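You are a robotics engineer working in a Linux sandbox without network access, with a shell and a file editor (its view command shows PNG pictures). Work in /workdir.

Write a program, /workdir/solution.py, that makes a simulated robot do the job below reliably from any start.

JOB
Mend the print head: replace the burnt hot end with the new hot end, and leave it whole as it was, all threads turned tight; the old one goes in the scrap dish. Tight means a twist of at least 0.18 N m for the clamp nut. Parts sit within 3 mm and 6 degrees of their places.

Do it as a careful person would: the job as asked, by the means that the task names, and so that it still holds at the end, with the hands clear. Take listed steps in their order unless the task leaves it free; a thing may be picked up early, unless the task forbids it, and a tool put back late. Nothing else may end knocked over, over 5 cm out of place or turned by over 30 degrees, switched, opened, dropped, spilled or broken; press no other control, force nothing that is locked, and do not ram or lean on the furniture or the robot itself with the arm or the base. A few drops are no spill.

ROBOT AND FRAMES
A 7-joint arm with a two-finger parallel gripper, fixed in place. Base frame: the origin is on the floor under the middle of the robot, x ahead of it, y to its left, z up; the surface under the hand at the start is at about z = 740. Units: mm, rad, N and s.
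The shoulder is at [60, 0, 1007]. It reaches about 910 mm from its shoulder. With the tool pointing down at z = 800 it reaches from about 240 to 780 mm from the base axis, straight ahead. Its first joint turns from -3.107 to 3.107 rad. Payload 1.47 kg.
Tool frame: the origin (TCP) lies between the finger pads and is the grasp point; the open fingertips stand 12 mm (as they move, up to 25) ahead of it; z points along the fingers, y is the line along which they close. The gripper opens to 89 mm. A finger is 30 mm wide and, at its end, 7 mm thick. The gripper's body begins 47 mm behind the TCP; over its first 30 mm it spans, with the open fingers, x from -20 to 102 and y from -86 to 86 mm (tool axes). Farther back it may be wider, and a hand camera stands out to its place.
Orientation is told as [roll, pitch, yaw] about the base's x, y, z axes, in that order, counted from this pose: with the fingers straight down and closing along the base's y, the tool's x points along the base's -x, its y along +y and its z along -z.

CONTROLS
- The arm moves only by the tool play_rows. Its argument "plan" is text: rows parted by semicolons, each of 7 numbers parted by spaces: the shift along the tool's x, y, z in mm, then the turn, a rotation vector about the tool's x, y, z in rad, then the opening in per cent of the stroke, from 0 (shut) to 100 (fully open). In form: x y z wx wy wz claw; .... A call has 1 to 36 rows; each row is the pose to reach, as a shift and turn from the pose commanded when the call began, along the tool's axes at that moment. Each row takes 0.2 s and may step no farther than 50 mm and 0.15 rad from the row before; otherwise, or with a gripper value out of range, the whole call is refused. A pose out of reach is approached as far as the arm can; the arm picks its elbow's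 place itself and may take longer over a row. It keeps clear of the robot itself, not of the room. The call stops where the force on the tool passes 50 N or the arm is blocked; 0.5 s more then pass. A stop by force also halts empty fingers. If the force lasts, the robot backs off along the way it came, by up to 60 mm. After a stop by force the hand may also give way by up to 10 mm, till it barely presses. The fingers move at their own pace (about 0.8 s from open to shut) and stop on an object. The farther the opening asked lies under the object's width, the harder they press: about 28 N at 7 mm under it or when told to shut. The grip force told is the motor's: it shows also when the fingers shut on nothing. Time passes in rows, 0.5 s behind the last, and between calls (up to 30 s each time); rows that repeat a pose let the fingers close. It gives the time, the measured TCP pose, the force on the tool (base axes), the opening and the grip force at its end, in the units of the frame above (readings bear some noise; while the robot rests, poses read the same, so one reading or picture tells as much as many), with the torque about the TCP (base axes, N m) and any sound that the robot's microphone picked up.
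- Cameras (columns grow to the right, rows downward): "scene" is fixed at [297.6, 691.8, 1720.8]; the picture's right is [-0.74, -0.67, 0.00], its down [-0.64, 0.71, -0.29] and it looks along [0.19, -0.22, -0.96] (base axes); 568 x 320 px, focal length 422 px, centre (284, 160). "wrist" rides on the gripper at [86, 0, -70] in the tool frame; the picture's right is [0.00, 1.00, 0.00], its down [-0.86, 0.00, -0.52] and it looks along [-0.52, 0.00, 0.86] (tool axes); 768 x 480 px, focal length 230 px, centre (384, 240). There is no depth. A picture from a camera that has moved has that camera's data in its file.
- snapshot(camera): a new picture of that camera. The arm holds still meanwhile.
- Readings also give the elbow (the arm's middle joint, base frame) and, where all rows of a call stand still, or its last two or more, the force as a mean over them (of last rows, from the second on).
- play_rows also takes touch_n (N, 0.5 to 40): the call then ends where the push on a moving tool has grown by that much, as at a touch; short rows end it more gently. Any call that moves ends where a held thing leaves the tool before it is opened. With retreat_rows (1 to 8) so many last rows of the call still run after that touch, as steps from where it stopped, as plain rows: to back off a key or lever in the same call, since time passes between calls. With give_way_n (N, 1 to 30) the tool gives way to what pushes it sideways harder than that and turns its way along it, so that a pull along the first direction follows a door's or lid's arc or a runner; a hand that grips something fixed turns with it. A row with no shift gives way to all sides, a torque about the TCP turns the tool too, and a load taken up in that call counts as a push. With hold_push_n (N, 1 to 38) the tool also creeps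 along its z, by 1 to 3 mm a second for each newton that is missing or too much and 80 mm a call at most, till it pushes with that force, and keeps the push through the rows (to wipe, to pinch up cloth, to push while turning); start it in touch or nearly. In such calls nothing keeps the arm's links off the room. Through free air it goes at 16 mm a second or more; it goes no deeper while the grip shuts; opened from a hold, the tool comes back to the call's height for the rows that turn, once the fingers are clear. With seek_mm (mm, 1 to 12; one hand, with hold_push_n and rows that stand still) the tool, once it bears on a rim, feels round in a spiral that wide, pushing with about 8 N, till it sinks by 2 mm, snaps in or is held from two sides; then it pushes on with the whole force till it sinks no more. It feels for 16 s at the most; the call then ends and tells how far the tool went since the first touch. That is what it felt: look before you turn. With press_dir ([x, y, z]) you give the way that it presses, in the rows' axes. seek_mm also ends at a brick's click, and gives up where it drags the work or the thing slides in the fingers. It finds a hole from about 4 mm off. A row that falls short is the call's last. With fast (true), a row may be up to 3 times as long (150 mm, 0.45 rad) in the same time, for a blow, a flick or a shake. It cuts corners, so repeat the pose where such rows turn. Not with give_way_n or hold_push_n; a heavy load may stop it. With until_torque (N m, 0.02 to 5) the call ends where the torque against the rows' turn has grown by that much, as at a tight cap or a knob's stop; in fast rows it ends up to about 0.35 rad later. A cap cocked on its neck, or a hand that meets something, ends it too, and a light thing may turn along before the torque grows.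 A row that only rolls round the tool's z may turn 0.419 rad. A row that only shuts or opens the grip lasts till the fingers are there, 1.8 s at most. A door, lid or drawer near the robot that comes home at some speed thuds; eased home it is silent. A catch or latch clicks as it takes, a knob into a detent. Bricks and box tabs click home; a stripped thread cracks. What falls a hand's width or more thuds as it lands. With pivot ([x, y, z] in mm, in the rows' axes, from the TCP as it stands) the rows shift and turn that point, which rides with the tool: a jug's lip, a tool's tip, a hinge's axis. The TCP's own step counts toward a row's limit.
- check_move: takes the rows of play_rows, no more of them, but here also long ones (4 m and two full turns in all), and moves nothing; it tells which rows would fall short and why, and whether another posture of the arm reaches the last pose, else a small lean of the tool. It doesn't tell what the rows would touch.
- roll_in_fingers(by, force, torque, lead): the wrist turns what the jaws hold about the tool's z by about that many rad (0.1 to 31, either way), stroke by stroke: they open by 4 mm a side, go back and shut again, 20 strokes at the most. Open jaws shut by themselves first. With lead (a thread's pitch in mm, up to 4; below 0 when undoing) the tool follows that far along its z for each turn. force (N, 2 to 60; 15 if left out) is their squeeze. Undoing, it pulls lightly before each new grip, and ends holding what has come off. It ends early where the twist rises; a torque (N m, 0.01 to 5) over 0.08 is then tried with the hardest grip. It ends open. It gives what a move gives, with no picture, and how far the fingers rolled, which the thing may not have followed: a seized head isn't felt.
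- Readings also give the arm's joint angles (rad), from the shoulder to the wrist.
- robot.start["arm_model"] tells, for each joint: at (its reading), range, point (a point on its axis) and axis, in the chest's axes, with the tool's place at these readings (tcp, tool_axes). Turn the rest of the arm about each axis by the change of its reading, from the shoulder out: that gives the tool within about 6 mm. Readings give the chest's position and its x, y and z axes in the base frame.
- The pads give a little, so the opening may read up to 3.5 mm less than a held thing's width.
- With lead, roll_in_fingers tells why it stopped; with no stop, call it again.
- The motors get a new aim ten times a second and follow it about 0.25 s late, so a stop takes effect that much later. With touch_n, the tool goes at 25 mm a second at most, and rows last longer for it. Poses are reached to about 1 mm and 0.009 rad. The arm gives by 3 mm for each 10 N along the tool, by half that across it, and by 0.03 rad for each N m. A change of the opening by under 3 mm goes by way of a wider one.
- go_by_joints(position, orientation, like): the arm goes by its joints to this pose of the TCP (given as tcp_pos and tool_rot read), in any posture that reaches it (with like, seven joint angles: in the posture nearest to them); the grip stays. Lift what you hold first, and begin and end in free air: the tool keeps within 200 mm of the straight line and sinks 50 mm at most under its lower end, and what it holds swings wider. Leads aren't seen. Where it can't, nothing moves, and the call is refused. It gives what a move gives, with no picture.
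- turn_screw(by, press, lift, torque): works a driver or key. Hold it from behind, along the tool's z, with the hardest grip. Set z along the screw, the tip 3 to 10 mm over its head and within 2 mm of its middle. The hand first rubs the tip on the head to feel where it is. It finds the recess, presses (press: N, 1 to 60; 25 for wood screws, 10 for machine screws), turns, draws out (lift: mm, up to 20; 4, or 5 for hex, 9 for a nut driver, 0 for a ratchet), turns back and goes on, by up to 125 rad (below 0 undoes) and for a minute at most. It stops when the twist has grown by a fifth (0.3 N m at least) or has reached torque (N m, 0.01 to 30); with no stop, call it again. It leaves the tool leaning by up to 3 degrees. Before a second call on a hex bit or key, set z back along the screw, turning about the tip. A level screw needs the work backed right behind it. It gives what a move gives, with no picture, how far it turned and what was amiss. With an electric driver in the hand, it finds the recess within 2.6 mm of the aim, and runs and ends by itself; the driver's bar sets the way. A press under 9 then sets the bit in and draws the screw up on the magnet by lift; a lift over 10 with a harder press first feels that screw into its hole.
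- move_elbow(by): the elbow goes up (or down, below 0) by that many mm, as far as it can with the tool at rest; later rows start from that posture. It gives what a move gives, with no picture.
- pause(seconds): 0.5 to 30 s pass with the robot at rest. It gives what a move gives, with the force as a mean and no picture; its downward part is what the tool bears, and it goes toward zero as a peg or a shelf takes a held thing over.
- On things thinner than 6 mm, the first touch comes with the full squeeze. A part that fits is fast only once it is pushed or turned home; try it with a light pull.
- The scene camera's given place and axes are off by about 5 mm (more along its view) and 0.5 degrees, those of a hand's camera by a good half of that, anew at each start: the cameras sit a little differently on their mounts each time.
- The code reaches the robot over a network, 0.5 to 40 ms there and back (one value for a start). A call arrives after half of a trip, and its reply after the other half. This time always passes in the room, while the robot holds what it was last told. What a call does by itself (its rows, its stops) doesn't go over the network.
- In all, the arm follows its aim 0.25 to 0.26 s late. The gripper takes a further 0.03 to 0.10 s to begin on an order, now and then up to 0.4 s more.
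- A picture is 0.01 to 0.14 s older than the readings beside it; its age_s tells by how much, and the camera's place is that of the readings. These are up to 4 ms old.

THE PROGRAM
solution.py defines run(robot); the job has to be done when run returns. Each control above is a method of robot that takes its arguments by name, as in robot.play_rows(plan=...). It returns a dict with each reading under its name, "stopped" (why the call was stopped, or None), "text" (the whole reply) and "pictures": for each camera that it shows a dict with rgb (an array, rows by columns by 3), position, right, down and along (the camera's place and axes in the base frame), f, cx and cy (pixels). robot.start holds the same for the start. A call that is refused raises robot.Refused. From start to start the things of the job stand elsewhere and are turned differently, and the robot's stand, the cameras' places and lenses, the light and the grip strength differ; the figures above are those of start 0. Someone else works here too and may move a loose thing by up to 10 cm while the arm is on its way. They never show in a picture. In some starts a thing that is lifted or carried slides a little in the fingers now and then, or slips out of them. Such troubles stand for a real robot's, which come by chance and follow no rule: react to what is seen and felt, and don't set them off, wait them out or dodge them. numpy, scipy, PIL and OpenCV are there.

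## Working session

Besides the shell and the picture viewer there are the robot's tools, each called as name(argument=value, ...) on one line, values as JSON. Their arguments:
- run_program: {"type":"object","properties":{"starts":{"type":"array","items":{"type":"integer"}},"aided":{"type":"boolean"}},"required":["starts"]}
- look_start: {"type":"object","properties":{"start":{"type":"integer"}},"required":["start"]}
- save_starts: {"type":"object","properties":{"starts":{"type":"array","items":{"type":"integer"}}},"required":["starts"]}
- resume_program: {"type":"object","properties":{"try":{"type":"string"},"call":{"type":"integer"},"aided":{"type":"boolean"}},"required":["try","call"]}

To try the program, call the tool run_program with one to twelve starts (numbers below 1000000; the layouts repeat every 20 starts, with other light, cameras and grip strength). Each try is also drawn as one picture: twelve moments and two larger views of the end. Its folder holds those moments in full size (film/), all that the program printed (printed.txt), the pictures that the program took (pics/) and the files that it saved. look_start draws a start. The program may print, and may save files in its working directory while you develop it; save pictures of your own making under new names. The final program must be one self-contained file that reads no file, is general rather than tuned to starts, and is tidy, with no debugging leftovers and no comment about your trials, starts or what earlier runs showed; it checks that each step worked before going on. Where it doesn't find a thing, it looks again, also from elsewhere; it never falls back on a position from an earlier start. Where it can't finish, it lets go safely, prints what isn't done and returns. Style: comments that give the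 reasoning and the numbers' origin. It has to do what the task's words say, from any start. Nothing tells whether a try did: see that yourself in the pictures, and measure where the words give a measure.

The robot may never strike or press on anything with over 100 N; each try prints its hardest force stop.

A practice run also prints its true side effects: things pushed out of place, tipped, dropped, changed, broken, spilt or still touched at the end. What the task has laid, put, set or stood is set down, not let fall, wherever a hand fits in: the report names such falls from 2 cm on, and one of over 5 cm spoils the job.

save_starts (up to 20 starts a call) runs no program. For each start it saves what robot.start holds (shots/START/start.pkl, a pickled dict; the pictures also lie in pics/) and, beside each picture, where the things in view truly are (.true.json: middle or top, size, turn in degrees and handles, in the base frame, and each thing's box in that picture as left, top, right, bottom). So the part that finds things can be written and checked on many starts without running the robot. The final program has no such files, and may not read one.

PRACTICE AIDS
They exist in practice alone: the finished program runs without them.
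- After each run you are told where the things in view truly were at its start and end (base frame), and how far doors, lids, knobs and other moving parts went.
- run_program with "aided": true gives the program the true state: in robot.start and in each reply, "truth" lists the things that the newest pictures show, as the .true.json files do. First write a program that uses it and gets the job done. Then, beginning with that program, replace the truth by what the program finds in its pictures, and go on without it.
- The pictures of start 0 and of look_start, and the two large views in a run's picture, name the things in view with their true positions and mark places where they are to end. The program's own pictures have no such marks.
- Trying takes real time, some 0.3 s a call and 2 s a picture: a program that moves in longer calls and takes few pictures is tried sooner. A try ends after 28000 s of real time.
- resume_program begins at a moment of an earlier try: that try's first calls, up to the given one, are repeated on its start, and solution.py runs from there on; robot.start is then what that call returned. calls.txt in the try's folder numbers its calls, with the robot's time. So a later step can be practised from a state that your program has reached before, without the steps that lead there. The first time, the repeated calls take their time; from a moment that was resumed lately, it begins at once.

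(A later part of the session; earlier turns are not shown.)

```bash
cd /workdir && cat src/c_*.py src/d_*.py
```

```text
# The things of the job, measured in close pictures. Each frame has its origin
# in the middle of the thing's foot; the first prism is the one that is gripped.
# Sizes are those of the visible edges, which rounded corners put a little inside.
STUD_X = 44.0
STAND = [
    Prism(oblong(-71.5, 71.5, -35.5, 45.5), 12, 17.5, 'dark', step=3),  # the carriage plate
    Prism([(0, -57), (10.8, -40.2), (-10.8, -40.2)], 12, 12, 'yellow', mark=True),  # warning sign
    Prism(centred(168.5, 118.4), 0, 12, 'steel', mark=True, solid=True, step=5),  # base
    *[Prism(circle(7.9, x), 18, 31.5, 'light', mark=True, solid=True) for x in (-STUD_X, STUD_X)],  # posts
    *[Prism(circle(3, x, n=6), 32, 51, None) for x in (-STUD_X, STUD_X)],  # studs
    *[Prism(circle(2, x, n=4), 18, 27, None) for x in (-8, 8)]]  # the hot end's pins
COWL = [Prism(centred(126.5, 55.2), 0, 41.9, 'teal', step=3)]
BAR = [Prism(centred(115.6, 45.6), 0, 8, 'purple'),
       *[Prism(circle(1.6, x, y, n=4), 8, 16, None) for x in (-16, 16) for y in (-16, 16)]]  # the fan's pins
FAN = [Prism(centred(39.8, 39.8), 0, 10, 'dark'), Prism(circle(8.1), 10, 10, 'light', mark=True)]  # with label
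NUT = [Prism(circle(12.9, n=36), 4.8, 14, 'steel', mark=True, solid=True),  # wheel, bore, boss
       Prism(circle(3.3, n=14), 0, 14, 'dark', mark=True), Prism(circle(7.6, n=12), 0, 4.8, None)]
# Too faint to measure by, the grille and the boss's gleam still tell which way up their parts lie.
GRILLE = [Prism(oblong(-19, 19, y - 1.7, y + 1.7), 42, 42, 'slot', mark=True, step=5)
          for y in (-10.9, -3.6, 3.6, 10.9)]
BOSS = [Prism(circle(7.6, n=20), 0, 4.8, 'steel', mark=True, solid=True)]


def hot_end(block_tone):
    """Heat sink, its two holes, heater block, and the tube that runs through it all."""
    return [Prism(centred(29.2, 33.6), 0, 14, 'red'),
            *[Prism(circle(2.3, x, n=10), 0, 14, 'dark', mark=True) for x in (-8, 8)],
            Prism(oblong(-10.4, 10.4, -42.3, -27.5), 2, 12.5, block_tone),
            Prism(oblong(-3, 3, -49.5, 29.5), 4, 10, None)]


NEW_HOT_END, BURNT_HOT_END = hot_end('blue'), hot_end('dark')
DISH = [Prism(centred(122, 82), 0, 28, 'red', solid=False, step=4),  # outline, floor, walls
        Prism(centred(118, 78), 0, 4, None),
        *[Prism(oblong(x - 1.5, x + 1.5, -39, 39), 0, 28, None) for x in (-58.5, 58.5)],
        *[Prism(oblong(-59, 59, y - 1.5, y + 1.5), 0, 28, None) for y in (-38.5, 38.5)]]
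# How the stand looks from afar with the cowl on it, and with the clamp bar on top.
HEAD = [Prism(centred(126.5, 55.2), 18, 59.9, 'teal', step=3), *STAND[:3]]
OPEN_HEAD = [Prism(centred(115.6, 45.6), 32, 40, 'purple', step=3), *STAND[:3]]



# -------------------------------------------------------------------- vision

def finger_reach(opening):
    """How far the fingertips stand ahead of the TCP: they swing on 55 mm links, 12 mm open, 25 at most."""
    return math.sqrt(54.8 ** 2 - (opening / 2 - 9.5) ** 2) - 29.7


def finger_blocks(opening):
    """Both fingers and their links in the tool frame, a little oversize, as things that hide."""
    tip, inner = finger_reach(opening), opening / 2 - 1.2
    blocks = []
    for outer, z0, z1 in ((10, tip - 40, tip + 1.5), (16, tip - 70, tip - 20), (34, tip - 90, tip - 42)):
        for y0, y1 in ((inner, inner + outer), (-inner - outer, -inner)):
            blocks.append(Prism(oblong(-18, 18, y0, y1), z0, z1, None, step=100))
    return blocks


def lattice(xs, ys, zs):
    return np.stack(np.meshgrid(xs, ys, zs), -1).reshape(-1, 3).astype(float)


def hand_points(width, opening):
    """Points on the hand's outside, in the tool frame, while the fingers close from the opening to the width."""
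    ys = np.arange(width / 2 + 1.5, opening / 2 + 32, 2.5)
    finger = np.vstack([lattice(np.arange(-16, 17, 4), ys, 0), lattice([-16, 16], ys, [-10, -20])])
    # A finger is 7 thick at its tip, 15 from 20 mm back, and its link 33 from 42 back.
    finger[:, 2] += (finger_reach(width) - 20 * (finger[:, 1] > opening / 2 + 8)
                     - 22 * (finger[:, 1] > opening / 2 + 15))
    body = lattice(np.linspace(-20, 102, 12), np.linspace(-86, 86, 15), -47)  # as described
    wrist = lattice(-50, [-40, 0, 40], np.arange(-100, -260, -20))  # a tube of about 100
    return np.vstack([finger, finger * [1, -1, 1], body, wrist])


class View:
    """A picture and its camera. `mount` corrects the told camera pose, in the camera's own axes."""

    def __init__(self, picture, mount=np.eye(4), tool=None, opening=None):
        self.rgb = np.asarray(picture['rgb'], np.float32)
        self.told = frame(picture['position'], Rotation.from_matrix(
            np.array([picture['right'], picture['down'], picture['along']]).T).as_matrix())
        self.pose = self.told @ mount
        self.f = picture['f']
        self.centre = np.array([picture['cx'], picture['cy']]) - 0.5  # as array indices
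        self.tool = tool
        self.fingers = [] if tool is None else [(finger_blocks(opening), tool)]
        # The gripper's body fills the lowest eighth of the hand camera's picture.
        self.last_row = len(self.rgb) - 3 if tool is None else 0.87 * len(self.rgb)

    def project(self, points, pose=None):
        p = apply(inverse(self.pose if pose is None else pose), points)
        return self.centre + self.f * p[..., :2] / np.maximum(p[..., 2:], 1.0)

    def on_level(self, pixels, z):
        """Where the rays through these pixels meet the level z."""
        xy = (np.asarray(pixels, float) - self.centre) / self.f
        rays = np.concatenate([xy, np.ones_like(xy[..., :1])], -1) @ self.pose[:3, :3].T
        return self.pose[:3, 3] + rays * (z - self.pose[2, 3]) / np.minimum(rays[..., 2:], -1e-3)

    def sees(self, points, others=()):
        """Which points are in the picture and hidden by neither the fingers nor the other things."""
        px = self.project(points)
        seen = ((px > 2).all(1) & (px[:, 0] < self.rgb.shape[1] - 3) & (px[:, 1] < self.last_row))
        for model, pose in [*self.fingers, *others]:
            back = inverse(pose)
            local, eye = apply(back, points), apply(back, self.pose[:3, 3])
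            for prism in model:
                if prism.solid:
                    seen &= ~prism.hides(local, eye)
        return seen

    def colours(self, pixels):
        px = pixels.astype(np.float32)
        return cv2.remap(self.rgb, px[..., 0], px[..., 1], cv2.INTER_CUBIC,
                         borderMode=cv2.BORDER_REPLICATE).clip(0, 255)


def match_edges(view, model, pose, reach, others=()):
    """Search across each visible model edge, `reach` pixels either way, for a step of its tone.

    Returns the model points, the picture's outward normals there, where along
    those the edges lie, and how far that is from the model (nan: none found).
    """
    eye = apply(inverse(pose), view.pose[:3, 3])
    steps = np.arange(-2 * reach - 4, 2 * reach + 5) * 0.5
    found = [(np.zeros((0, 3)), np.zeros((0, 2)), np.zeros(0), np.zeros(0))]
    for prism in model:
        if prism.tone is None:
            continue
        points, along, out = prism.edges(eye, pose[2, :3])
        seen = view.sees(apply(pose, points), [(model, pose), *others])
        if not seen.any():
            continue
        points, along, out = points[seen], along[seen], out[seen]
        px = view.project(apply(pose, points))
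        tangent = view.project(apply(pose, points + 0.1 * along)) - px
        tangent /= np.linalg.norm(tangent, axis=1, keepdims=True) + 1e-9
        normal = tangent[:, ::-1] * [1, -1]
        normal *= np.sign(((view.project(apply(pose, points + 0.1 * out)) - px) * normal).sum(1))[:, None]
        line = px[:, None] + steps[:, None] * normal[:, None]
        rgb = sum(view.colours(line + side * tangent[:, None]) for side in (-0.7, 0, 0.7)) / 3
        # The tone picks the edge; the plain colour slope places it, as blur doesn't shift that.
        slope = np.linalg.norm(rgb[:, 2:] - rgb[:, :-2], axis=2)
        before, peak, after = slope[:, 2:-4], slope[:, 3:-3], slope[:, 4:-2]
        tone = TONES[prism.tone](rgb)
        drop = tone[:, 1:-7] - tone[:, 7:-1]
        at = steps[4:-4]
        score = np.where((peak >= before) & (peak >= after) & (peak > 5) & (drop > 0.03),
                         np.minimum(drop, 0.25) * np.exp(-0.5 * (at / reach) ** 2), 0)
        rows, best = np.arange(len(px)), score.argmax(1)
        b, p, a = before[rows, best], peak[rows, best], after[rows, best]
        offset = at[best] + 0.25 * (a - b) / np.maximum(2 * p - a - b, 1e-6)
        offset[score[rows, best] <= 0] = np.nan
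        found.append((points, normal, (px * normal).sum(1) + offset, offset))
    return [np.concatenate(column) for column in zip(*found)]


def agreement(views, model, pose, others=(), within=1.0):
    """The share of the visible model edges that the pictures show within a pixel, and their number."""
    offset = np.concatenate([match_edges(view, model, pose, 2, others)[3] for view in views])
    return float((np.abs(offset) < within).sum() / max(len(offset), 1)), len(offset)


# Spreads of x, y, z and the three turns in a fit, along level axes; 0 holds a value fixed.
ON_TABLE = (30, 30, 0, 0, 0, 1)
ANY_WAY = (30, 30, 30, 0.3, 0.3, 1)
# "Off by about 2.5 mm and 0.3 degrees", says the robot's description of the hand camera.
MOUNT_SPREAD = (3, 3, 3, 0.006, 0.006, 0.006)


def fit(views, model, pose, spread=ON_TABLE, reaches=(8, 5, 3, 2, 2), others=(), calibrate=False):
    """Move a model till its edges lie on those in the views; with calibrate, the camera mount too."""
    spread = np.r_[spread, MOUNT_SPREAD if calibrate else np.zeros(6)].astype(float)
    free = np.flatnonzero(spread)
    probe = np.tile([0.01, 0.01, 0.01, 1e-4, 1e-4, 1e-4], 2)
    x, level = np.zeros(12), laid(pose, pose[2, 3])

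    def moved(x):
        return level @ nudge(x[:6]) @ inverse(level) @ pose

    for reach in reaches:
        if calibrate:
            for view in views:
                view.pose = view.told @ nudge(x[6:])
        matches = []
        for view in views:
            points, normal, target, _ = match_edges(view, model, moved(x), reach, others)
            ok = np.isfinite(target)
            matches.append((view, points[ok], normal[ok], target[ok]))

        def misses(x):
            body, mount = moved(x), nudge(x[6:])
            return np.concatenate([
                (view.project(apply(body, points), view.told @ mount if calibrate else None)
                 * normal).sum(1) - target for view, points, normal, target in matches])

        miss = misses(x)
        if len(miss) < 6:
            break
        slopes = np.stack([(misses(x + probe[i] * np.eye(12)[i]) - miss) / probe[i] for i in free], 1)
        step = np.zeros(len(free))
        for width in np.geomspace(reach, max(0.5, reach / 5), 6):
            # Cauchy weights drop stray edges; neighbours err alike, so each counts as one pixel of noise.
            weight = 1 / (1 + ((miss + slopes @ step) / width) ** 2) ** 2
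            step = -np.linalg.solve(slopes.T @ (slopes * weight[:, None]) + np.diag(spread[free] ** -2),
                                    slopes.T @ (weight * miss) + x[free] / spread[free] ** 2)
        x[free] += step
    if calibrate:
        for view in views:
            view.pose = view.told @ nudge(x[6:])
    return moved(x)


CELL = 4  # mm to a cell of the table's map


def level_grid(centre, half, cell, z):
    """Points on the level z round a centre, as rows (y) by columns (x)."""
    ticks = np.arange(-half, half + cell / 2, cell)
    x, y = np.meshgrid(centre[0] + ticks, centre[1] + ticks)
    return np.stack([x, y, np.full_like(x, z)], -1)


def from_above(view, grid, others=()):
    """The picture's colours at a grid's points, and which of the points are seen."""
    coarse = grid[::3, ::3]
    seen = view.sees(coarse.reshape(-1, 3), others).reshape(coarse.shape[:2])
    seen = seen.repeat(3, 0).repeat(3, 1)[:grid.shape[0], :grid.shape[1]]
    return view.colours(view.project(grid)), ndimage.binary_erosion(seen, iterations=2)


def candidates(views, model, z, centre, half, period, others=(), count=5):
    """Likely level poses of a model with its foot at z: where its patches stand out in their tones."""
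    size = max(np.ptp(prism.outline, axis=0).max() for prism in model if prism.tone)
    cell = max(1.5, size / 50, half / 200)
    grid = level_grid(centre, half, cell, z + model[0].top)
    rgb, shown = map(np.array, zip(*(from_above(view, grid, others) for view in views)))
    seen = shown.any(0)
    if not seen.any():
        return []
    tones = {}
    for name in {prism.tone for prism in model if prism.tone}:
        # In the mean of several views, only what lies at this very level stays sharp.
        tone = (TONES[name](rgb) * shown).sum(0) / np.maximum(shown.sum(0), 1)
        tones[name] = np.where(seen, tone, np.median(tone[seen])).astype(np.float32)
    n = int((max(np.abs(prism.outline).max() for prism in model if prism.tone) * 1.3 + 10) / cell)
    yaws = np.arange(0, period, 0.2) if period else [0.0]
    scores = np.zeros((len(yaws), *seen.shape), np.float32)
    for score, yaw in zip(scores, yaws):
        for prism in model:
            if prism.tone is None or np.ptp(prism.outline, axis=0).max() < 4 * cell:
                continue
            inside = np.zeros((2 * n + 1, 2 * n + 1), np.uint8)
            corners = prism.outline @ flat(yaw=yaw)[:2, :2].T / cell + n
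            cv2.fillConvexPoly(inside, np.round(corners * 16).astype(np.int32), 1, shift=4)
            band = ndimage.binary_dilation(inside, iterations=max(2, round(size / 8 / cell))) & (inside == 0)
            kernel = (inside / inside.sum() - band / band.sum()).astype(np.float32)
            # The root makes all the patches count, so that one garish patch alone can't win.
            score += np.sqrt(np.maximum(cv2.filter2D(tones[prism.tone], -1, kernel), 0))
    best = np.where(seen, scores.max(0), 0)
    poses = []
    while len(poses) < count and best.max() > 0:
        row, column = np.unravel_index(best.argmax(), best.shape)
        poses.append(flat(*grid[row, column, :2], z, yaws[scores[:, row, column].argmax()]))
        best[np.linalg.norm(grid - grid[row, column], axis=-1) < size / 2] = 0
    return poses


def bare_table(view, grid, seeds, others):
    """Which grid points the view shows as bare table, and which it sees at all.

    Shade and glare change the table's colour gradually, while things and the
    table's own rim have sharp edges: so it is the smooth region round the seeds.
    """
    rgb = cv2.GaussianBlur(view.rgb, (0, 0), 1.2)
    log = np.log(rgb + 40)
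    slope = np.hypot(*np.gradient(log, axis=(0, 1))).max(-1)
    painted = np.max([TONES[name](rgb) - least for name, least in
                      (('teal', 0.03), ('purple', 0.03), ('red', 0.2), ('blue', 0.03))], 0) > 0
    rough = ndimage.binary_dilation((slope > 0.028) | painted | (rgb.max(-1) < 45))
    px = view.project(grid).astype(np.float32)
    seen = from_above(view, grid, others)[1]
    smooth = seen & (cv2.remap(rough.astype(np.float32), px[..., 0], px[..., 1], cv2.INTER_LINEAR) < 0.1)
    # Narrow necks are cut, lest the region leak through a weak stretch of an edge.
    labels, _ = ndimage.label(ndimage.binary_opening(smooth, iterations=4))
    votes = np.bincount(labels[seeds], minlength=2)
    votes[0] = 0
    return np.isin(labels, np.flatnonzero(votes > 0.3 * votes.max())), seen


class Relief:
    """How high things stand over a map's grid, on a 1 mm raster, each made wider by a margin."""

    def __init__(self, things, grid, margin, floor=0.0):
        self.origin = grid[0, 0, :2]
        ground = (grid[..., 2] + floor).astype(np.float32).repeat(CELL, 0).repeat(CELL, 1)
        heights = np.zeros_like(ground)
        solids = [apply(pose, prism.corners) for model, pose in things for prism in model if prism.solid]
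        for corners in sorted(solids, key=lambda corners: corners[:, 2].max()):
            cv2.fillConvexPoly(heights, cv2.convexHull(self.cells(corners)), corners[:, 2].max())
        self.heights = ndimage.maximum_filter(np.maximum(heights, ground), 2 * margin + 1)

    def cells(self, points):
        return np.round(points[..., :2] - self.origin).astype(np.int32)

    def clearance(self, points):
        """The least height over the relief of a set of points, or of each of several sets."""
        cells = self.cells(points).clip(0, len(self.heights) - 1)
        return (points[..., 2] - self.heights[cells[..., 1], cells[..., 0]]).min(-1)
```

```bash
cd /workdir && cat src/e_*.py
```

```text
# --------------------------------------------------------------------- motion

FULL_OPEN = 88.9  # the gripper's opening at 100 per cent
GIVE = np.array([0.15, 0.15, 0.3])  # mm that the arm gives for each newton
WRIST_SWING = 2.8  # the last joint ends at 3.05 either way


class Stuck(Exception):
    """The job can't go on."""


class Mishap(Exception):
    """A step went wrong, but may be begun again once its part and the `lost` things are found."""

    def __init__(self, text, *lost):
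        super().__init__(text)
        self.lost = lost


def tool_pose(position, yaw):
    """The tool with its fingers straight down."""
    return frame(position, flat(yaw=yaw)[:3, :3] @ TOOL_DOWN)


def yaw_and_lean(pose):
    """A tool's attitude as a yaw and, after that, a rotation vector about a level axis."""
    turn = Rotation.from_matrix(pose[:3, :3] @ TOOL_DOWN)
    yaw = wrap(2 * math.atan2(*turn.as_quat()[2:]))
    return yaw, (Rotation.from_euler('z', -yaw) * turn).as_rotvec()


class Hand:
    """Moves the tool to poses in the base frame.

    Rows count from the commanded pose, which is never told. It is kept here as
    `aim`, since each reading scatters round it by about half a millimetre.
    """

    def __init__(self, robot):
        self.robot = robot
        self.mount = np.eye(4)
        self.heard = ''
        self.resync(robot.start)
        self.asked = self.opening
        arm = robot.start['arm_model']
        shoulder, elbow, wrist = np.array(arm['point'], float)[[1, 3, 5]]
        self.shoulder = robot.start['chest position'] + shoulder @ np.array(robot.start['chest axes'])
        self.arm_length = np.linalg.norm(elbow - shoulder) + np.linalg.norm(wrist - elbow)
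        to_tcp = np.array(arm['tool_axes']) @ (arm['tcp'] - wrist)
        self.wrist_aside, self.wrist_behind = math.hypot(*to_tcp[:2]), to_tcp[2]

    def azimuth(self, pose):
        return math.atan2(pose[1, 3] - self.shoulder[1], pose[0, 3] - self.shoulder[0])

    def wrist_angle(self, pose):
        """The last joint's angle at this tool pose, with the elbow up."""
        return wrap(self.azimuth(pose) - yaw_and_lean(pose)[0] - math.pi)

    def upright(self, position, wrist_angle):
        return tool_pose(position, self.azimuth(frame(position)) - math.pi - wrist_angle)

    def slack(self, pose):
        """How many mm short of full stretch the arm is at this tool pose."""
        x, y, z = (pose[:3, 3] - self.shoulder) @ pose[:3, :3]
        return self.arm_length - math.hypot(math.hypot(x, y) - self.wrist_aside, z - self.wrist_behind)

    def pulled_in(self, pose):
        """The pose, brought towards the robot as far as the arm needs."""
        azimuth = self.azimuth(pose)
        for _ in range(300):
            if self.slack(pose) > 6:
                break
            pose = flat(-2 * math.cos(azimuth), -2 * math.sin(azimuth)) @ pose
        return pose

    def read(self, reply):
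        self.reply = reply
        self.pose = frame(reply['tcp_pos'],
                          Rotation.from_euler('xyz', reply['tool_rot']).as_matrix() @ TOOL_DOWN)
        self.opening = reply['opening']
        self.force = np.array(reply.get('mean force', reply['contact_force']), float)
        self.wrist = reply['joint angles'][-1]
        self.heard += str(reply.get('heard', ''))
        return reply

    def resync(self, reply):
        """After a call that steers by itself: the aim is the reading plus what the arm gives under load."""
        self.read(reply)
        self.aim, self.doubt = self.pose.copy(), 1.0
        if np.linalg.norm(self.force) > 2:
            self.aim[:3, 3] -= self.force * GIVE
        return reply

    def play(self, poses, opening=None, **options):
        """One play_rows call through these poses, with one opening for all or one for each."""
        openings = np.broadcast_to(self.asked if opening is None else opening, len(poses))
        self.asked = float(openings[-1])
        rows, last = [], np.zeros(3)
        for pose, width in zip(poses, openings):
            step = inverse(self.aim) @ pose
            turn = Rotation.from_matrix(step[:3, :3]).as_rotvec()
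            if np.linalg.norm(turn - last) > math.pi:  # count on past half a turn
                turn *= 1 - 2 * math.pi / np.linalg.norm(turn)
            last = turn
            rows.append([*step[:3, 3], *turn, min(100.0, 100 * width / FULL_OPEN)])
        reply = self.robot.play_rows(
            plan='; '.join(' '.join(f'{v:.4f}' for v in row) for row in rows), **options)
        self.read(reply)
        if 'out of reach' in reply['text']:  # the rows after that one were not played
            self.resync(reply)
            raise Mishap('the arm fell short of a pose')
        if 'hold_push_n' in options:
            return self.resync(reply)
        end, way = poses[-1].copy(), poses[-1][:3, 3] - self.aim[:3, 3]
        if reply['stopped'] and 'touch_n' in options and way.any():
            # After a touch the aim lies on the rows' line, as far along as the tool got.
            end[:3, 3] += way * ((self.pose[:3, 3] - end[:3, 3]) @ way) / (way @ way)
        off = self.pose[:3, 3] - end[:3, 3]
        turn = Rotation.from_matrix(self.pose[:3, :3] @ end[:3, :3].T).as_rotvec()
        # Slow moves end within about 0.6 mm of their aim, long quick ones up to 5 mm off.
        quick = 'touch_n' not in options and np.linalg.norm(way) > 40
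        if (np.linalg.norm(off - self.force * GIVE) > (10 if quick else 5) or np.linalg.norm(turn) > 0.04
                or reply['stopped'] and 'touch_n' not in options):
            return self.resync(reply)
        self.aim = end
        if np.linalg.norm(self.force) < 2 and np.linalg.norm(way) > 2 and not reply['stopped']:
            # A running mean of free arrivals. `doubt` is the aim's variance over a slow arrival's;
            # it grows with the way, since rows follow the tool's not quite known axes.
            self.doubt += 0.02 + (way @ way) / 250 ** 2
            gain = self.doubt / (self.doubt + (8 if quick else 1))
            self.doubt *= 1 - gain
            self.aim[:3, 3] += gain * off
            self.aim[:3, :3] = Rotation.from_rotvec(0.3 * turn).as_matrix() @ self.aim[:3, :3]
        return reply

    def line(self, start, end, step):
        """Poses from start to end, at most step mm and 0.14 rad apart, turning the way the wrist allows."""
        (yaw, lean), (end_yaw, end_lean) = yaw_and_lean(start), yaw_and_lean(end)
        turn = wrap(end_yaw - yaw)
        wrist = (self.wrist + wrap(self.wrist_angle(start) - self.wrist)
                 + wrap(self.azimuth(end) - self.azimuth(start)) - turn)
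        if abs(turn) > 0.1:
            turn += wrist - wrap(wrist)
        shift = end[:3, 3] - start[:3, 3]
        n = max(1, math.ceil(np.linalg.norm(shift) / step),
                math.ceil(math.hypot(turn, np.linalg.norm(end_lean - lean)) / 0.14))
        return [frame(start[:3, 3] + shift * s, flat(yaw=yaw + turn * s)[:3, :3]
                      @ Rotation.from_rotvec(lean + (end_lean - lean) * s).as_matrix() @ TOOL_DOWN)
                for s in np.arange(1, n + 1) / n]

    def follow(self, poses, opening=None, **options):
        """Play any number of poses, 20 to a call: that is less than half a turn."""
        openings = np.broadcast_to(self.asked if opening is None else opening, len(poses))
        for first in range(0, len(poses), 20):
            reply = self.play(poses[first:first + 20], openings[first:first + 20], **options)
            if reply['stopped']:
                break
        return reply

    def go(self, target, step=20.0, **options):
        # The arm trails its aim: after long steps it needs a row of rest to arrive.
        return self.follow(self.line(self.aim, target, step) + [target] * (step > 8), **options)

    def fly(self, target, level, opening=None):
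        """Rise to the level, then cross to above the target; the fingers move only on the way across."""
        level = max(level, self.aim[2, 3], target[2, 3])
        up, over = (self.pulled_in(raised(pose, level - pose[2, 3])) for pose in (self.aim, target))
        rise = self.line(self.aim, up, 25) if level > self.aim[2, 3] + 2 else []
        across = [self.pulled_in(pose) for pose in self.line(up, over, 40)] + [over] * 2
        return self.follow(rise + across, [self.asked] * len(rise)
                           + [self.asked if opening is None else opening] * len(across))

    def contorted(self):
        """Whether the arm has left its upright plane, though the tool points down."""
        _, _, upper_arm, _, forearm, _, _ = self.reply['joint angles']
        return tilt_of(self.pose) < 0.05 and max(abs(wrap(upper_arm)), abs(wrap(forearm))) > 0.7

    def elbow_up(self, level):
        """Rise to the level and take the plain posture, in which wrist_angle and slack hold true."""
        azimuth = self.azimuth(self.pose)
        # 450 out, the swing of a move by joints stays well clear of the leaflets.
        high = self.upright(apply(flat(*self.shoulder[:2], level, azimuth), [450, 0, 0]), -math.pi / 2)
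        if self.pose[2, 3] < level - 50:
            self.go(self.pulled_in(raised(self.aim, level - 50 - self.pose[2, 3])), 30)
        self.resync(self.robot.go_by_joints(
            position=high[:3, 3].tolist(), orientation=[0.0, 0.0, yaw_and_lean(high)[0]],
            like=[azimuth, 0.2, 0.0, 1.5, 0.0, 1.3, -math.pi / 2]))

    def grip(self, opening):
        return self.play([self.aim], opening)

    def look(self):
        picture = self.robot.snapshot(camera='wrist')['pictures']['wrist']
        return View(picture, self.mount, self.pose, self.opening)
```

```bash
cd /workdir && cat src/f_*.py
```

```text
# ------------------------------------------------------------------ the scene

TABLE_Z = 740.0  # from the robot's description
CARRY = 34.0  # a carried part's height over bare table: it clears the dish, wherever that has been put
LOOKOUT = 320.0  # clear of the leaflets, which stand 265 high
SURE = 0.5  # the share of its edges that a thing must show to count as seen
LEDGES = (0, 12, 20, 32, 44)  # heights at which a fallen part may lie: table, base, plate, hot end, bar
SHAKES = [*np.diag([6, 6, 8, 0.5, 0.5, 0.4]), *-np.diag([6, 6, 8, 0.5, 0.5, 0.4]),
          *np.outer([1, 2, 3], [0, 0, 0, 0, 0, math.pi / 2])]
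FLIPS = math.pi * np.eye(6)[3:5]
THREAD = 5.8  # a nut's height over its seat where the thread begins, at 1 mm a turn
TWIST = 0.36  # N m: twice the 0.18 asked, since a turn ends on a peak of the twist, not on its mean


class Thing:
    """Something to be found. It looks the same again after turning by `period` (0: it is round)."""

    def __init__(self, name, model, period, marks=()):
        self.name, self.model, self.period, self.marks = name, model, period, marks
        self.corners = np.vstack([prism.corners for prism in model])
        self.centre = model[0].corners.mean(0)
        self.pose = None  # where it was last seen
        self.fitted = False


class Hold:
    """A way to take a part: the fingers close over `width` along the y axis of `pose`, in the part's frame.

    The pads can bear as far as `length` along x and `height` along z, but not within `gap` of the middle.
    """

    def __init__(self, pose, width, length, height, gap=0):
        self.pose, self.width = pose, width
        self.steps = max(1.5, length / 16), max(1.5, height / 8)
        self.face, self.tips = (self.spots(length + more, height + more) for more in (0, 15))
        self.face = self.face[np.abs(self.face[:, 0]) >= gap]

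    def spots(self, *halves):
        xs, zs = (step * np.arange(-(half // step), half // step + 1) for half, step in zip(halves, self.steps))
        return lattice(xs, 0, zs)

    def cover(self, axes):
        """How well (0 to 1) a pad with these axes covers the face, for each spot of its tip in `tips`."""
        x, _, z = ((self.face - self.tips[:, None]) @ axes).transpose(2, 0, 1)
        enough = min(0.7 * len(self.face), 300 / np.prod(self.steps))  # a strip of 30 by 10
        return np.minimum(((np.abs(x) < 14) & (z < -0.5) & (z > -34)).sum(1) / enough, 1)


class Part(Thing):
    """A part of the head.

    holds: the ways to take it, the one for fitting first. seat: its pose in the
    stand's frame. entry: its height over the seat where it first meets its pins.
    tip: the fingertips' height over its foot in fitting. room: the radius of
    table that it and the fingers need.
    """

    def __init__(self, name, model, period, holds, seat, entry, tip, room, marks=()):
        super().__init__(name, model, period, marks)
        self.holds, self.seat, self.entry, self.tip, self.room = holds, seat, entry, tip, room
        self.width, self.fitted = holds[0].width, True
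        self.misses = 0  # grips that failed since it was last set down

    def underside(self, pose):
        """The direction in its own frame that would point down once it had settled from this pose."""
        down = -pose[2, :3]
        if not self.period and abs(down[2]) < 0.7:
            return down * [1, 1, 0] / math.hypot(*down[:2])
        return np.sign(down) * np.eye(3)[np.abs(down).argmax()]

    def settled(self, pose, down=None):
        """The pose, turned the least way till this direction points down, and set on the table."""
        down = self.underside(pose) if down is None else down
        pose = about(apply(pose, self.centre), turning(pose[:3, :3] @ down, -UP)) @ pose
        return raised(pose, TABLE_Z - apply(pose, self.corners)[:, 2].min())

    def near(self, pose, other, within):
        corners = self.model[0].corners
        return np.linalg.norm(apply(pose, corners) - apply(other, corners), axis=1).max() < within


class Scene:
    """What is known of the things on the table, and the ways of looking for them."""

    def __init__(self, robot):
        self.robot, self.hand = robot, Hand(robot)
        half = math.pi
        self.stand, self.dish = Thing('stand', STAND, 2 * half), Thing('scrap dish', DISH, half)
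        rolled = nudge([0, 0, 0, half / 2, 0, 0])  # to close on top and bottom
        # The cowl is hollow and has a notch in either side. It must rise 36 to clear the nuts inside it.
        holds = [Hold(flat(z=21), 56, 63, 21, gap=16), Hold(flat(z=21) @ rolled, 42, 63, 28, gap=40)]
        self.cowl = Part('cowl', COWL, half, holds, flat(z=18), 36, 16, 82, GRILLE)
        self.fan = Part('fan', FAN, half / 2, [Hold(flat(z=5), 40, 20, 5)], flat(z=40), 8, 2, 50)
        holds = [Hold(flat(z=9.4), 26, 2, 4.6)]
        self.nuts = [Part(f'{name} nut', NUT, 0, holds, flat(x, z=40), 11, 3, 42, BOSS)
                     for name, x in (('first', -STUD_X), ('second', STUD_X))]
        holds = [Hold(flat(z=4), 46, 58, 4), Hold(flat(z=4) @ rolled, 8, 58, 23, gap=36)]
        self.bar = Part('clamp bar', BAR, half, holds, flat(z=32), 19, 2, 76)
        # A hot end is taken by its heat sink, or from nozzle to tube's end.
        # With the fingertips any lower than 7.5, the knuckles would meet the studs.
        holds = [Hold(flat(z=7, yaw=-half / 2), 30, 17, 7), Hold(flat(0, -10, 7), 79, 2, 2)]
        self.burnt, self.new = (Part(f'{name} hot end', model, 2 * half, holds, flat(z=18), 9, 7.5, 65)
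                                for name, model in (('burnt', BURNT_HOT_END), ('new', NEW_HOT_END)))
        self.new.fitted = False
        self.things = [self.stand, self.dish, self.cowl, self.fan, *self.nuts, self.bar, self.burnt, self.new]
        self.held = None  # the part in the fingers,
        self.grasp = None  # its pose in the tool's frame,
        self.pinched = None  # the opening that it leaves,
        self.down = None  # and the side on which that grip can set it down
        self.grid = self.free = None  # a map of the bare table round the stand

    def place_of(self, thing):
        if thing is self.held:
            return self.hand.pose @ self.grasp
        return self.stand.pose @ thing.seat if thing.fitted else thing.pose

    def others(self, thing):
        """All else whose place is known, as things that may hide it or be in the way."""
        return [(other.model, self.place_of(other)) for other in self.things
                if other is not thing and self.place_of(other) is not None]

    def footprints(self, margin, but=None):
        """Which points of the map lie under a known thing, or within a margin of it."""
        return Relief(self.others(but), self.grid, margin).heights[::CELL, ::CELL] > TABLE_Z

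    def relief(self, part, margin, least=0.0):
        """All that is in this part's way. What is neither table nor known may be a spare pillar, 34 high."""
        unknown = ndimage.binary_opening(~(self.free | self.footprints(18)), iterations=2)
        return Relief(self.others(part), self.grid, margin, np.where(unknown, 40, least))

    def rests(self, part):
        """Whether the part lies on the table, on whichever side."""
        return not part.fitted and part.near(part.pose, part.settled(part.pose), 1)

    def on_table(self, part):
        """Whether it lies there the right way up."""
        return self.rests(part) and part.pose[2, 2] > 0.9

    def in_dish(self, part):
        """Whether the part is down in the dish, which is 114 by 74 inside."""
        x, y, z = apply(inverse(self.dish.pose) @ self.place_of(part), part.model[0].corners).T
        return np.abs(x).max() < 60 and np.abs(y).max() < 40 and z.min() < 9

    # ----------------------------------------------------------------- moving

    def check_hold(self):
        if self.held and self.hand.opening < self.pinched - 6:
            part = self.held
            part.pose, self.held = self.place_of(part), None
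            raise Mishap(f'the {part.name} slipped out of the fingers')

    def feel(self, target, step=5.0, touch=4.0):
        """Go straight to the target, ready to stop; true if something was touched on the way."""
        stopped = self.hand.go(target, step, touch_n=touch)['stopped']
        self.check_hold()
        return bool(stopped)

    def low_path(self, target):
        """Poses that take the held part to above the target, 8 over all that is in its way and no higher.

        So a part that slips falls too little to tumble or to roll off.
        """
        hand, part = self.hand, self.held
        relief = self.relief(part, 14, CARRY - 8)
        hull = lattice(*np.linspace(part.corners.min(0), part.corners.max(0), 9).T)
        points = np.vstack([apply(self.grasp, hull), hand_points(self.pinched, self.pinched)])
        path = [hand.aim, *hand.line(hand.aim, target, 15)]
        least = [pose[2, 3] + 8 - relief.clearance(apply(pose, points)) for pose in path]
        least[0], least[-1] = max(least[0], hand.aim[2, 3]), max(least[-1], target[2, 3])
        rows = np.arange(len(path))
        # The arm cuts corners: so each height holds a row longer either way, and then slopes by 12 a row.
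        levels = (least - 12 * np.maximum(np.abs(rows[:, None] - rows) - 1, 0)).max(1)
        path = [hand.pulled_in(raised(pose, level - pose[2, 3])) for pose, level in zip(path, levels)]
        return hand.line(hand.aim, path[0], 15) + path + path[-1:]

    def flight_level(self):
        """The empty hand's height in flight: 50 over the head (60 high) or a part that stands on end."""
        tops = [apply(pose, model[0].corners)[:, 2].max() for model, pose in self.others(self.held)]
        return max([TABLE_Z + 60, *tops]) + 50

    def fly(self, target, opening=None):
        """Go up, across and down to a pose in free air."""
        hand, target, level = self.hand, self.hand.pulled_in(target), self.flight_level()
        if not self.held and hand.contorted():
            hand.elbow_up(TABLE_Z + LOOKOUT)
        turn = Rotation.from_matrix(target[:3, :3] @ hand.aim[:3, :3].T).magnitude()
        if gap(hand.aim, target) > 12 or turn > 0.2 or opening not in (None, hand.asked):
            reply = hand.follow(self.low_path(target)) if self.held else hand.fly(target, level, opening)
            self.check_hold()
            if reply['stopped']:
                raise Mishap(f'the arm was stopped in flight: {reply["stopped"]}')
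        if np.linalg.norm(target[:3, 3] - hand.aim[:3, 3]) < 1.5:
            return
        if target[2, 3] > min(level - 10, hand.aim[2, 3]):
            hand.go(target, 35)
            self.check_hold()
        elif self.feel(target):
            raise Mishap('something is in the way', self.stand, self.dish)

    def look_from(self, pose, opening=FULL_OPEN):
        self.fly(pose, None if self.held else opening)
        return self.hand.look()

    # ---------------------------------------------------------- the first look

    def survey(self):
        """Find the head, true up the hand camera on it, map the table, and find the loose things."""
        hand = self.hand
        view = View(self.robot.start['pictures']['wrist'], hand.mount, hand.pose, hand.opening)
        hand.elbow_up(TABLE_Z + LOOKOUT)
        for lookout in [*self.lookouts()] * 2:
            head = self.spot_stand(view, view.pose, 650)
            if head is not None and self.study_head(head):
                return
            view = self.look_from(lookout)
        raise Stuck('the print head is nowhere to be seen')

    def lookouts(self):
        """High poses from which, taken together, the camera sees all that the arm can reach."""
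        for azimuth in (0.2, 0.9, -0.5):
            for wrist_angle in (-math.pi / 2, math.pi / 2):
                position = self.hand.shoulder + 520 * np.array([math.cos(azimuth), math.sin(azimuth), 0])
                yield self.hand.upright([*position[:2], TABLE_Z + LOOKOUT], wrist_angle)

    def stand_model(self):
        return HEAD if self.cowl.fitted else OPEN_HEAD if self.bar.fitted else STAND

    def spot_stand(self, view, centre, half):
        """The stand's likeliest pose in one view, going by its topmost big part; None if there is none."""
        model, best, most = self.stand_model(), None, 0.35
        for guess in candidates([view], model[:1], TABLE_Z, centre[:2, 3], half, math.pi, count=4):
            for turn in (0, math.pi):
                pose = fit([view], model, guess @ flat(yaw=turn), reaches=(6, 4, 3, 2))
                share, count = agreement([view], model, pose)
                # Nobody turns it round: once known, it keeps its front.
                facing = self.stand.pose is None or pose[:2, 0] @ self.stand.pose[:2, 0] > 0
                if share > most and count > 60 and facing:
                    best, most = pose, share
        return best

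    def study_head(self, head):
        """Look at the head from all round. False if it isn't there or moves meanwhile."""
        hand, views = self.hand, []
        # Two views from high up, 150 to either side: a drawing on the leaflet can't pass in both.
        # Then three close ones. Turns, shifts and heights together tell the camera's mount.
        for height, wrist_angle, aside in ((LOOKOUT, -1.57, 150), (LOOKOUT, 1.57, 150), (130, 1.57, 0),
                                           (130, 0.0, -30), (130, -1.57, 30)):
            view = self.look_from(hand.upright(head[:3, 3] + height * UP, wrist_angle) @ flat(aside))
            fits = [fit([view], HEAD, head @ flat(yaw=turn), (30, 30, 5, 0, 0, 1), (12, 8, 5, 3, 2, 2))
                    for turn in ((0,) if len(views) > 2 else (0, math.pi))]
            seen = max(fits, key=lambda pose: agreement([view], HEAD, pose, within=1.5)[0])
            if agreement([view], HEAD, seen, within=1.5)[0] < 0.45 or gap(seen, head) > 25:
                return False
            head = laid(seen, TABLE_Z)
            views.append(view)
        head = fit(views, HEAD, head, reaches=(10, 8, 5, 3, 2, 2), calibrate=True)
        if min(agreement([view], HEAD, head)[0] for view in views) < 0.4:
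            return False
        hand.mount = inverse(views[0].told) @ views[0].pose
        self.stand.pose = head
        self.grid = level_grid(head[:2, 3], 440, CELL, TABLE_Z)
        self.free = np.zeros(self.grid.shape[:2], bool)
        for view in views[:2]:
            self.map_table(view)
        for thing in (self.dish, self.new):
            if not any(self.pick_out(view, thing, head) for view in views[:2]):
                self.search(thing)
        return True

    def map_table(self, view):
        """Enter what this view shows of the table; the ring round the stand tells what table looks like."""
        distance = np.linalg.norm(self.grid[..., :2] - self.stand.pose[:2, 3], axis=-1)
        ring = (distance > 105) & (distance < 150)
        bare, seen = bare_table(view, self.grid, ring, self.others(None))
        if seen[ring].mean() > 0.3:
            self.free[seen] = bare[seen]

    def bare_share(self, pose, inner, outer):
        """How much of a ring round this pose is bare table."""
        distance = np.linalg.norm(self.grid[..., :2] - pose[:2, 3], axis=-1)
        ring = (distance >= inner) & (distance < outer)
        return self.free[ring].mean() if ring.any() else 0.0

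    # ---------------------------------------------------------- finding things

    def measure(self, view, thing, spread=ON_TABLE, least=SURE):
        """The thing's pose near its supposed place, or None if the view doesn't show it there."""
        others, guess, best = self.others(thing), self.place_of(thing), None
        for x, y in ((0, 0), (5, 0), (-5, 0), (0, 5), (0, -5)):  # ribs and fins can trap a fit
            pose = fit([view], thing.model, frame(guess[:3, :3] @ [x, y, 0] * [1, 1, 0]) @ guess, spread, others=others)
            share, count = agreement([view], thing.model, pose, others)
            if share > least and count >= 12:
                best, least = pose, share
            if least > 0.8:
                break
        return best

    def remeasure(self, view, thing):
        """Take a loose thing's pose from this view. Returns how far it has moved, endless if it isn't there."""
        pose = self.measure(view, thing)
        if pose is None:
            return math.inf
        shift, thing.pose = gap(pose, thing.pose), pose
        return shift

    def guesses(self, views, thing, centre, half, levels, count):
        """Likely poses of the thing round a centre: level ones and, if it may have fallen, those on edge."""
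        ways = [(thing.model, thing.period, np.eye(4))]
        if isinstance(thing, Part) and thing.pose is not None:
            for down in np.eye(3)[:1 + (thing.period > 2)]:  # a nut or the fan has only one kind of edge
                pose = raised(thing.settled(frame(-thing.centre), down), -TABLE_Z)
                x, y, z = apply(pose, thing.model[0].corners).max(0)
                ways.append(([Prism(centred(2 * x, 2 * y), 0, z, thing.model[0].tone)], math.pi, pose))
        return [guess @ pose for model, period, pose in ways for level in levels for guess in candidates(
            views, model, TABLE_Z + level, centre[:2, 3], half, period, self.others(thing), count)]

    def best_match(self, views, thing, guesses, spread):
        """The pose that fits best of those reached from the guesses, or None."""
        others, fits = self.others(thing), []
        twins = [pose for model, pose in others if np.array_equal(model[0].outline, thing.model[0].outline)]
        # The spare nuts lie where the first look showed no table.
        spares = self.relief(thing, 0) if thing in self.nuts else None

        def weigh(guess):
            pose = fit(views, thing.model, guess, spread, (10, 6, 4, 3, 2, 2), others)
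            share, count = agreement(views, thing.model, pose, others)
            marked, marks = agreement(views, thing.marks, pose, [*others, (thing.model, pose)])
            taken = any(np.linalg.norm(pose[:3, 3] - twin[:3, 3]) < 12 for twin in twins)
            buried = (apply(pose, thing.corners)[:, 2].min() < TABLE_Z - 8
                      or spares and spares.clearance(apply(pose, [thing.centre])) < -20)
            if count >= 12 * len(views) and not taken and not buried:
                # By number as well as share: a pose half inside the stand borrows a few of its edges.
                fits.append((count * (share - 0.3) + marks * (marked - 0.3), share, pose))
                fits.sort(key=lambda entry: -entry[0])

        def vary(leaders, moves):
            for _, _, pose in fits[:leaders]:
                for move in moves:
                    weigh(pose @ about(thing.centre, nudge(move)))

        for guess in guesses:
            weigh(guess)
        # A fallen part may lie aslant, or with a patch on a like colour, or the other way up.
        for leaders in (3, 1, 1) if spread is ANY_WAY else ():
            if fits and fits[0][1] < 0.75:
                vary(leaders, SHAKES)
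            vary(leaders, FLIPS)
        return next((pose for _, share, pose in fits if share > SURE), None)

    def pick_out(self, view, thing, centre):
        """Seek the thing on the table in one view from afar; true if it is found."""
        if thing is self.stand:
            pose = self.spot_stand(view, thing.pose, 200)
        else:
            size = np.abs(thing.corners[:, :2]).max()
            # The leaflet's drawings have no table round them.
            guesses = [guess for guess in self.guesses([view], thing, centre, 440, [0], 8)
                       if self.bare_share(guess, size + 10, size + 40) > 0.25]
            pose = self.best_match([view], thing, guesses, ON_TABLE)
        if pose is not None:
            thing.pose, thing.fitted = pose, False
        return pose is not None

    def look_round(self, thing):
        """Seek the thing from three sides of its supposed place; true if it is found.

        Glare or a finger spoils only one of the views, and together they tell
        how high and how aslant a fallen part lies.
        """
        hand, centre = self.hand, self.place_of(thing)
        # From the far side the camera stays nearly overhead, away from the leaflet.
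        sides = sorted(((-2.0, 30), (0.0, -20), (2.0, 30)), reverse=hand.wrist > 0)
        over = [*apply(centre, thing.centre)[:2], self.flight_level() + 40]
        views = [self.look_from(hand.upright(over, wrist_angle) @ flat(aside)) for wrist_angle, aside in sides]
        model = self.stand_model()
        stand = fit(views, model, self.stand.pose)
        if agreement(views, model, stand)[0] < 0.8:
            spotted = (self.spot_stand(view, self.stand.pose, 200) for view in views)
            stand = max([stand, *(fit(views, model, pose) for pose in spotted if pose is not None)],
                        key=lambda pose: agreement(views, model, pose)[0])
        share, count = agreement(views, model, stand)
        if share > SURE and count > 150:
            self.stand.pose = stand
        if thing is self.stand:
            return share > SURE
        loose = thing is not self.dish
        guesses = self.guesses(views, thing, centre, 170, LEDGES if loose else [0], 3)
        if loose:
            guesses += [self.stand.pose @ thing.seat, raised(self.stand.pose @ thing.seat, thing.entry)]
        pose = self.best_match(views, thing, guesses, ANY_WAY if loose else ON_TABLE)
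        if pose is not None:
            thing.pose = pose
            if loose:
                self.sort_out(thing)
        return pose is not None

    def sort_out(self, part):
        """Tell from a part's pose whether it is in its seat or rests on the table; else it lies astray."""
        pose, seat = part.pose, self.stand.pose @ part.seat
        if part in (self.burnt, self.new) and pose[2, 2] < 0:  # a hot end's two faces are alike
            pose = pose @ about(part.centre, nudge([0, 0, 0, 0, math.pi, 0]))
        turn = yaw_of(seat) - yaw_of(pose)
        if pose[2, 2] > 0.5:  # of its like turns, the one nearest to that in the head
            pose = pose @ flat(yaw=turn - (wrap(turn, part.period) if part.period else 0))
        if part in self.nuts:  # it may sit anywhere along the thread
            seat = raised(seat, np.clip(pose[2, 3] - seat[2, 3], 0, THREAD))
        part.fitted = part.near(pose, seat, 3.5)
        part.pose = part.settled(pose) if part.near(pose, part.settled(pose), 3.5) else pose

    def search(self, thing):
        """Find a thing that isn't where it should be: first round that place, then from all the lookouts."""
        if self.place_of(thing) is not None and self.look_round(thing):
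            return
        for lookout in self.lookouts():
            view = self.look_from(lookout)
            if thing.pose is None:  # later, fallen parts would get onto the map
                self.map_table(view)
            if self.pick_out(view, thing, view.pose) and self.look_round(thing):
                return
        raise Stuck(f'the {thing.name} is nowhere to be seen')

    def confirm(self, part):
        """See that a part just let go lies where it was put; else find out where it does."""
        view = self.hand.look()
        if part.fitted:
            self.remeasure(view, self.stand)
            seen = self.measure(view, part)
            there = seen is not None and gap(seen, self.place_of(part)) < 2
        else:
            there = self.remeasure(view, part) < 12
        if not there:
            self.search(part)
```

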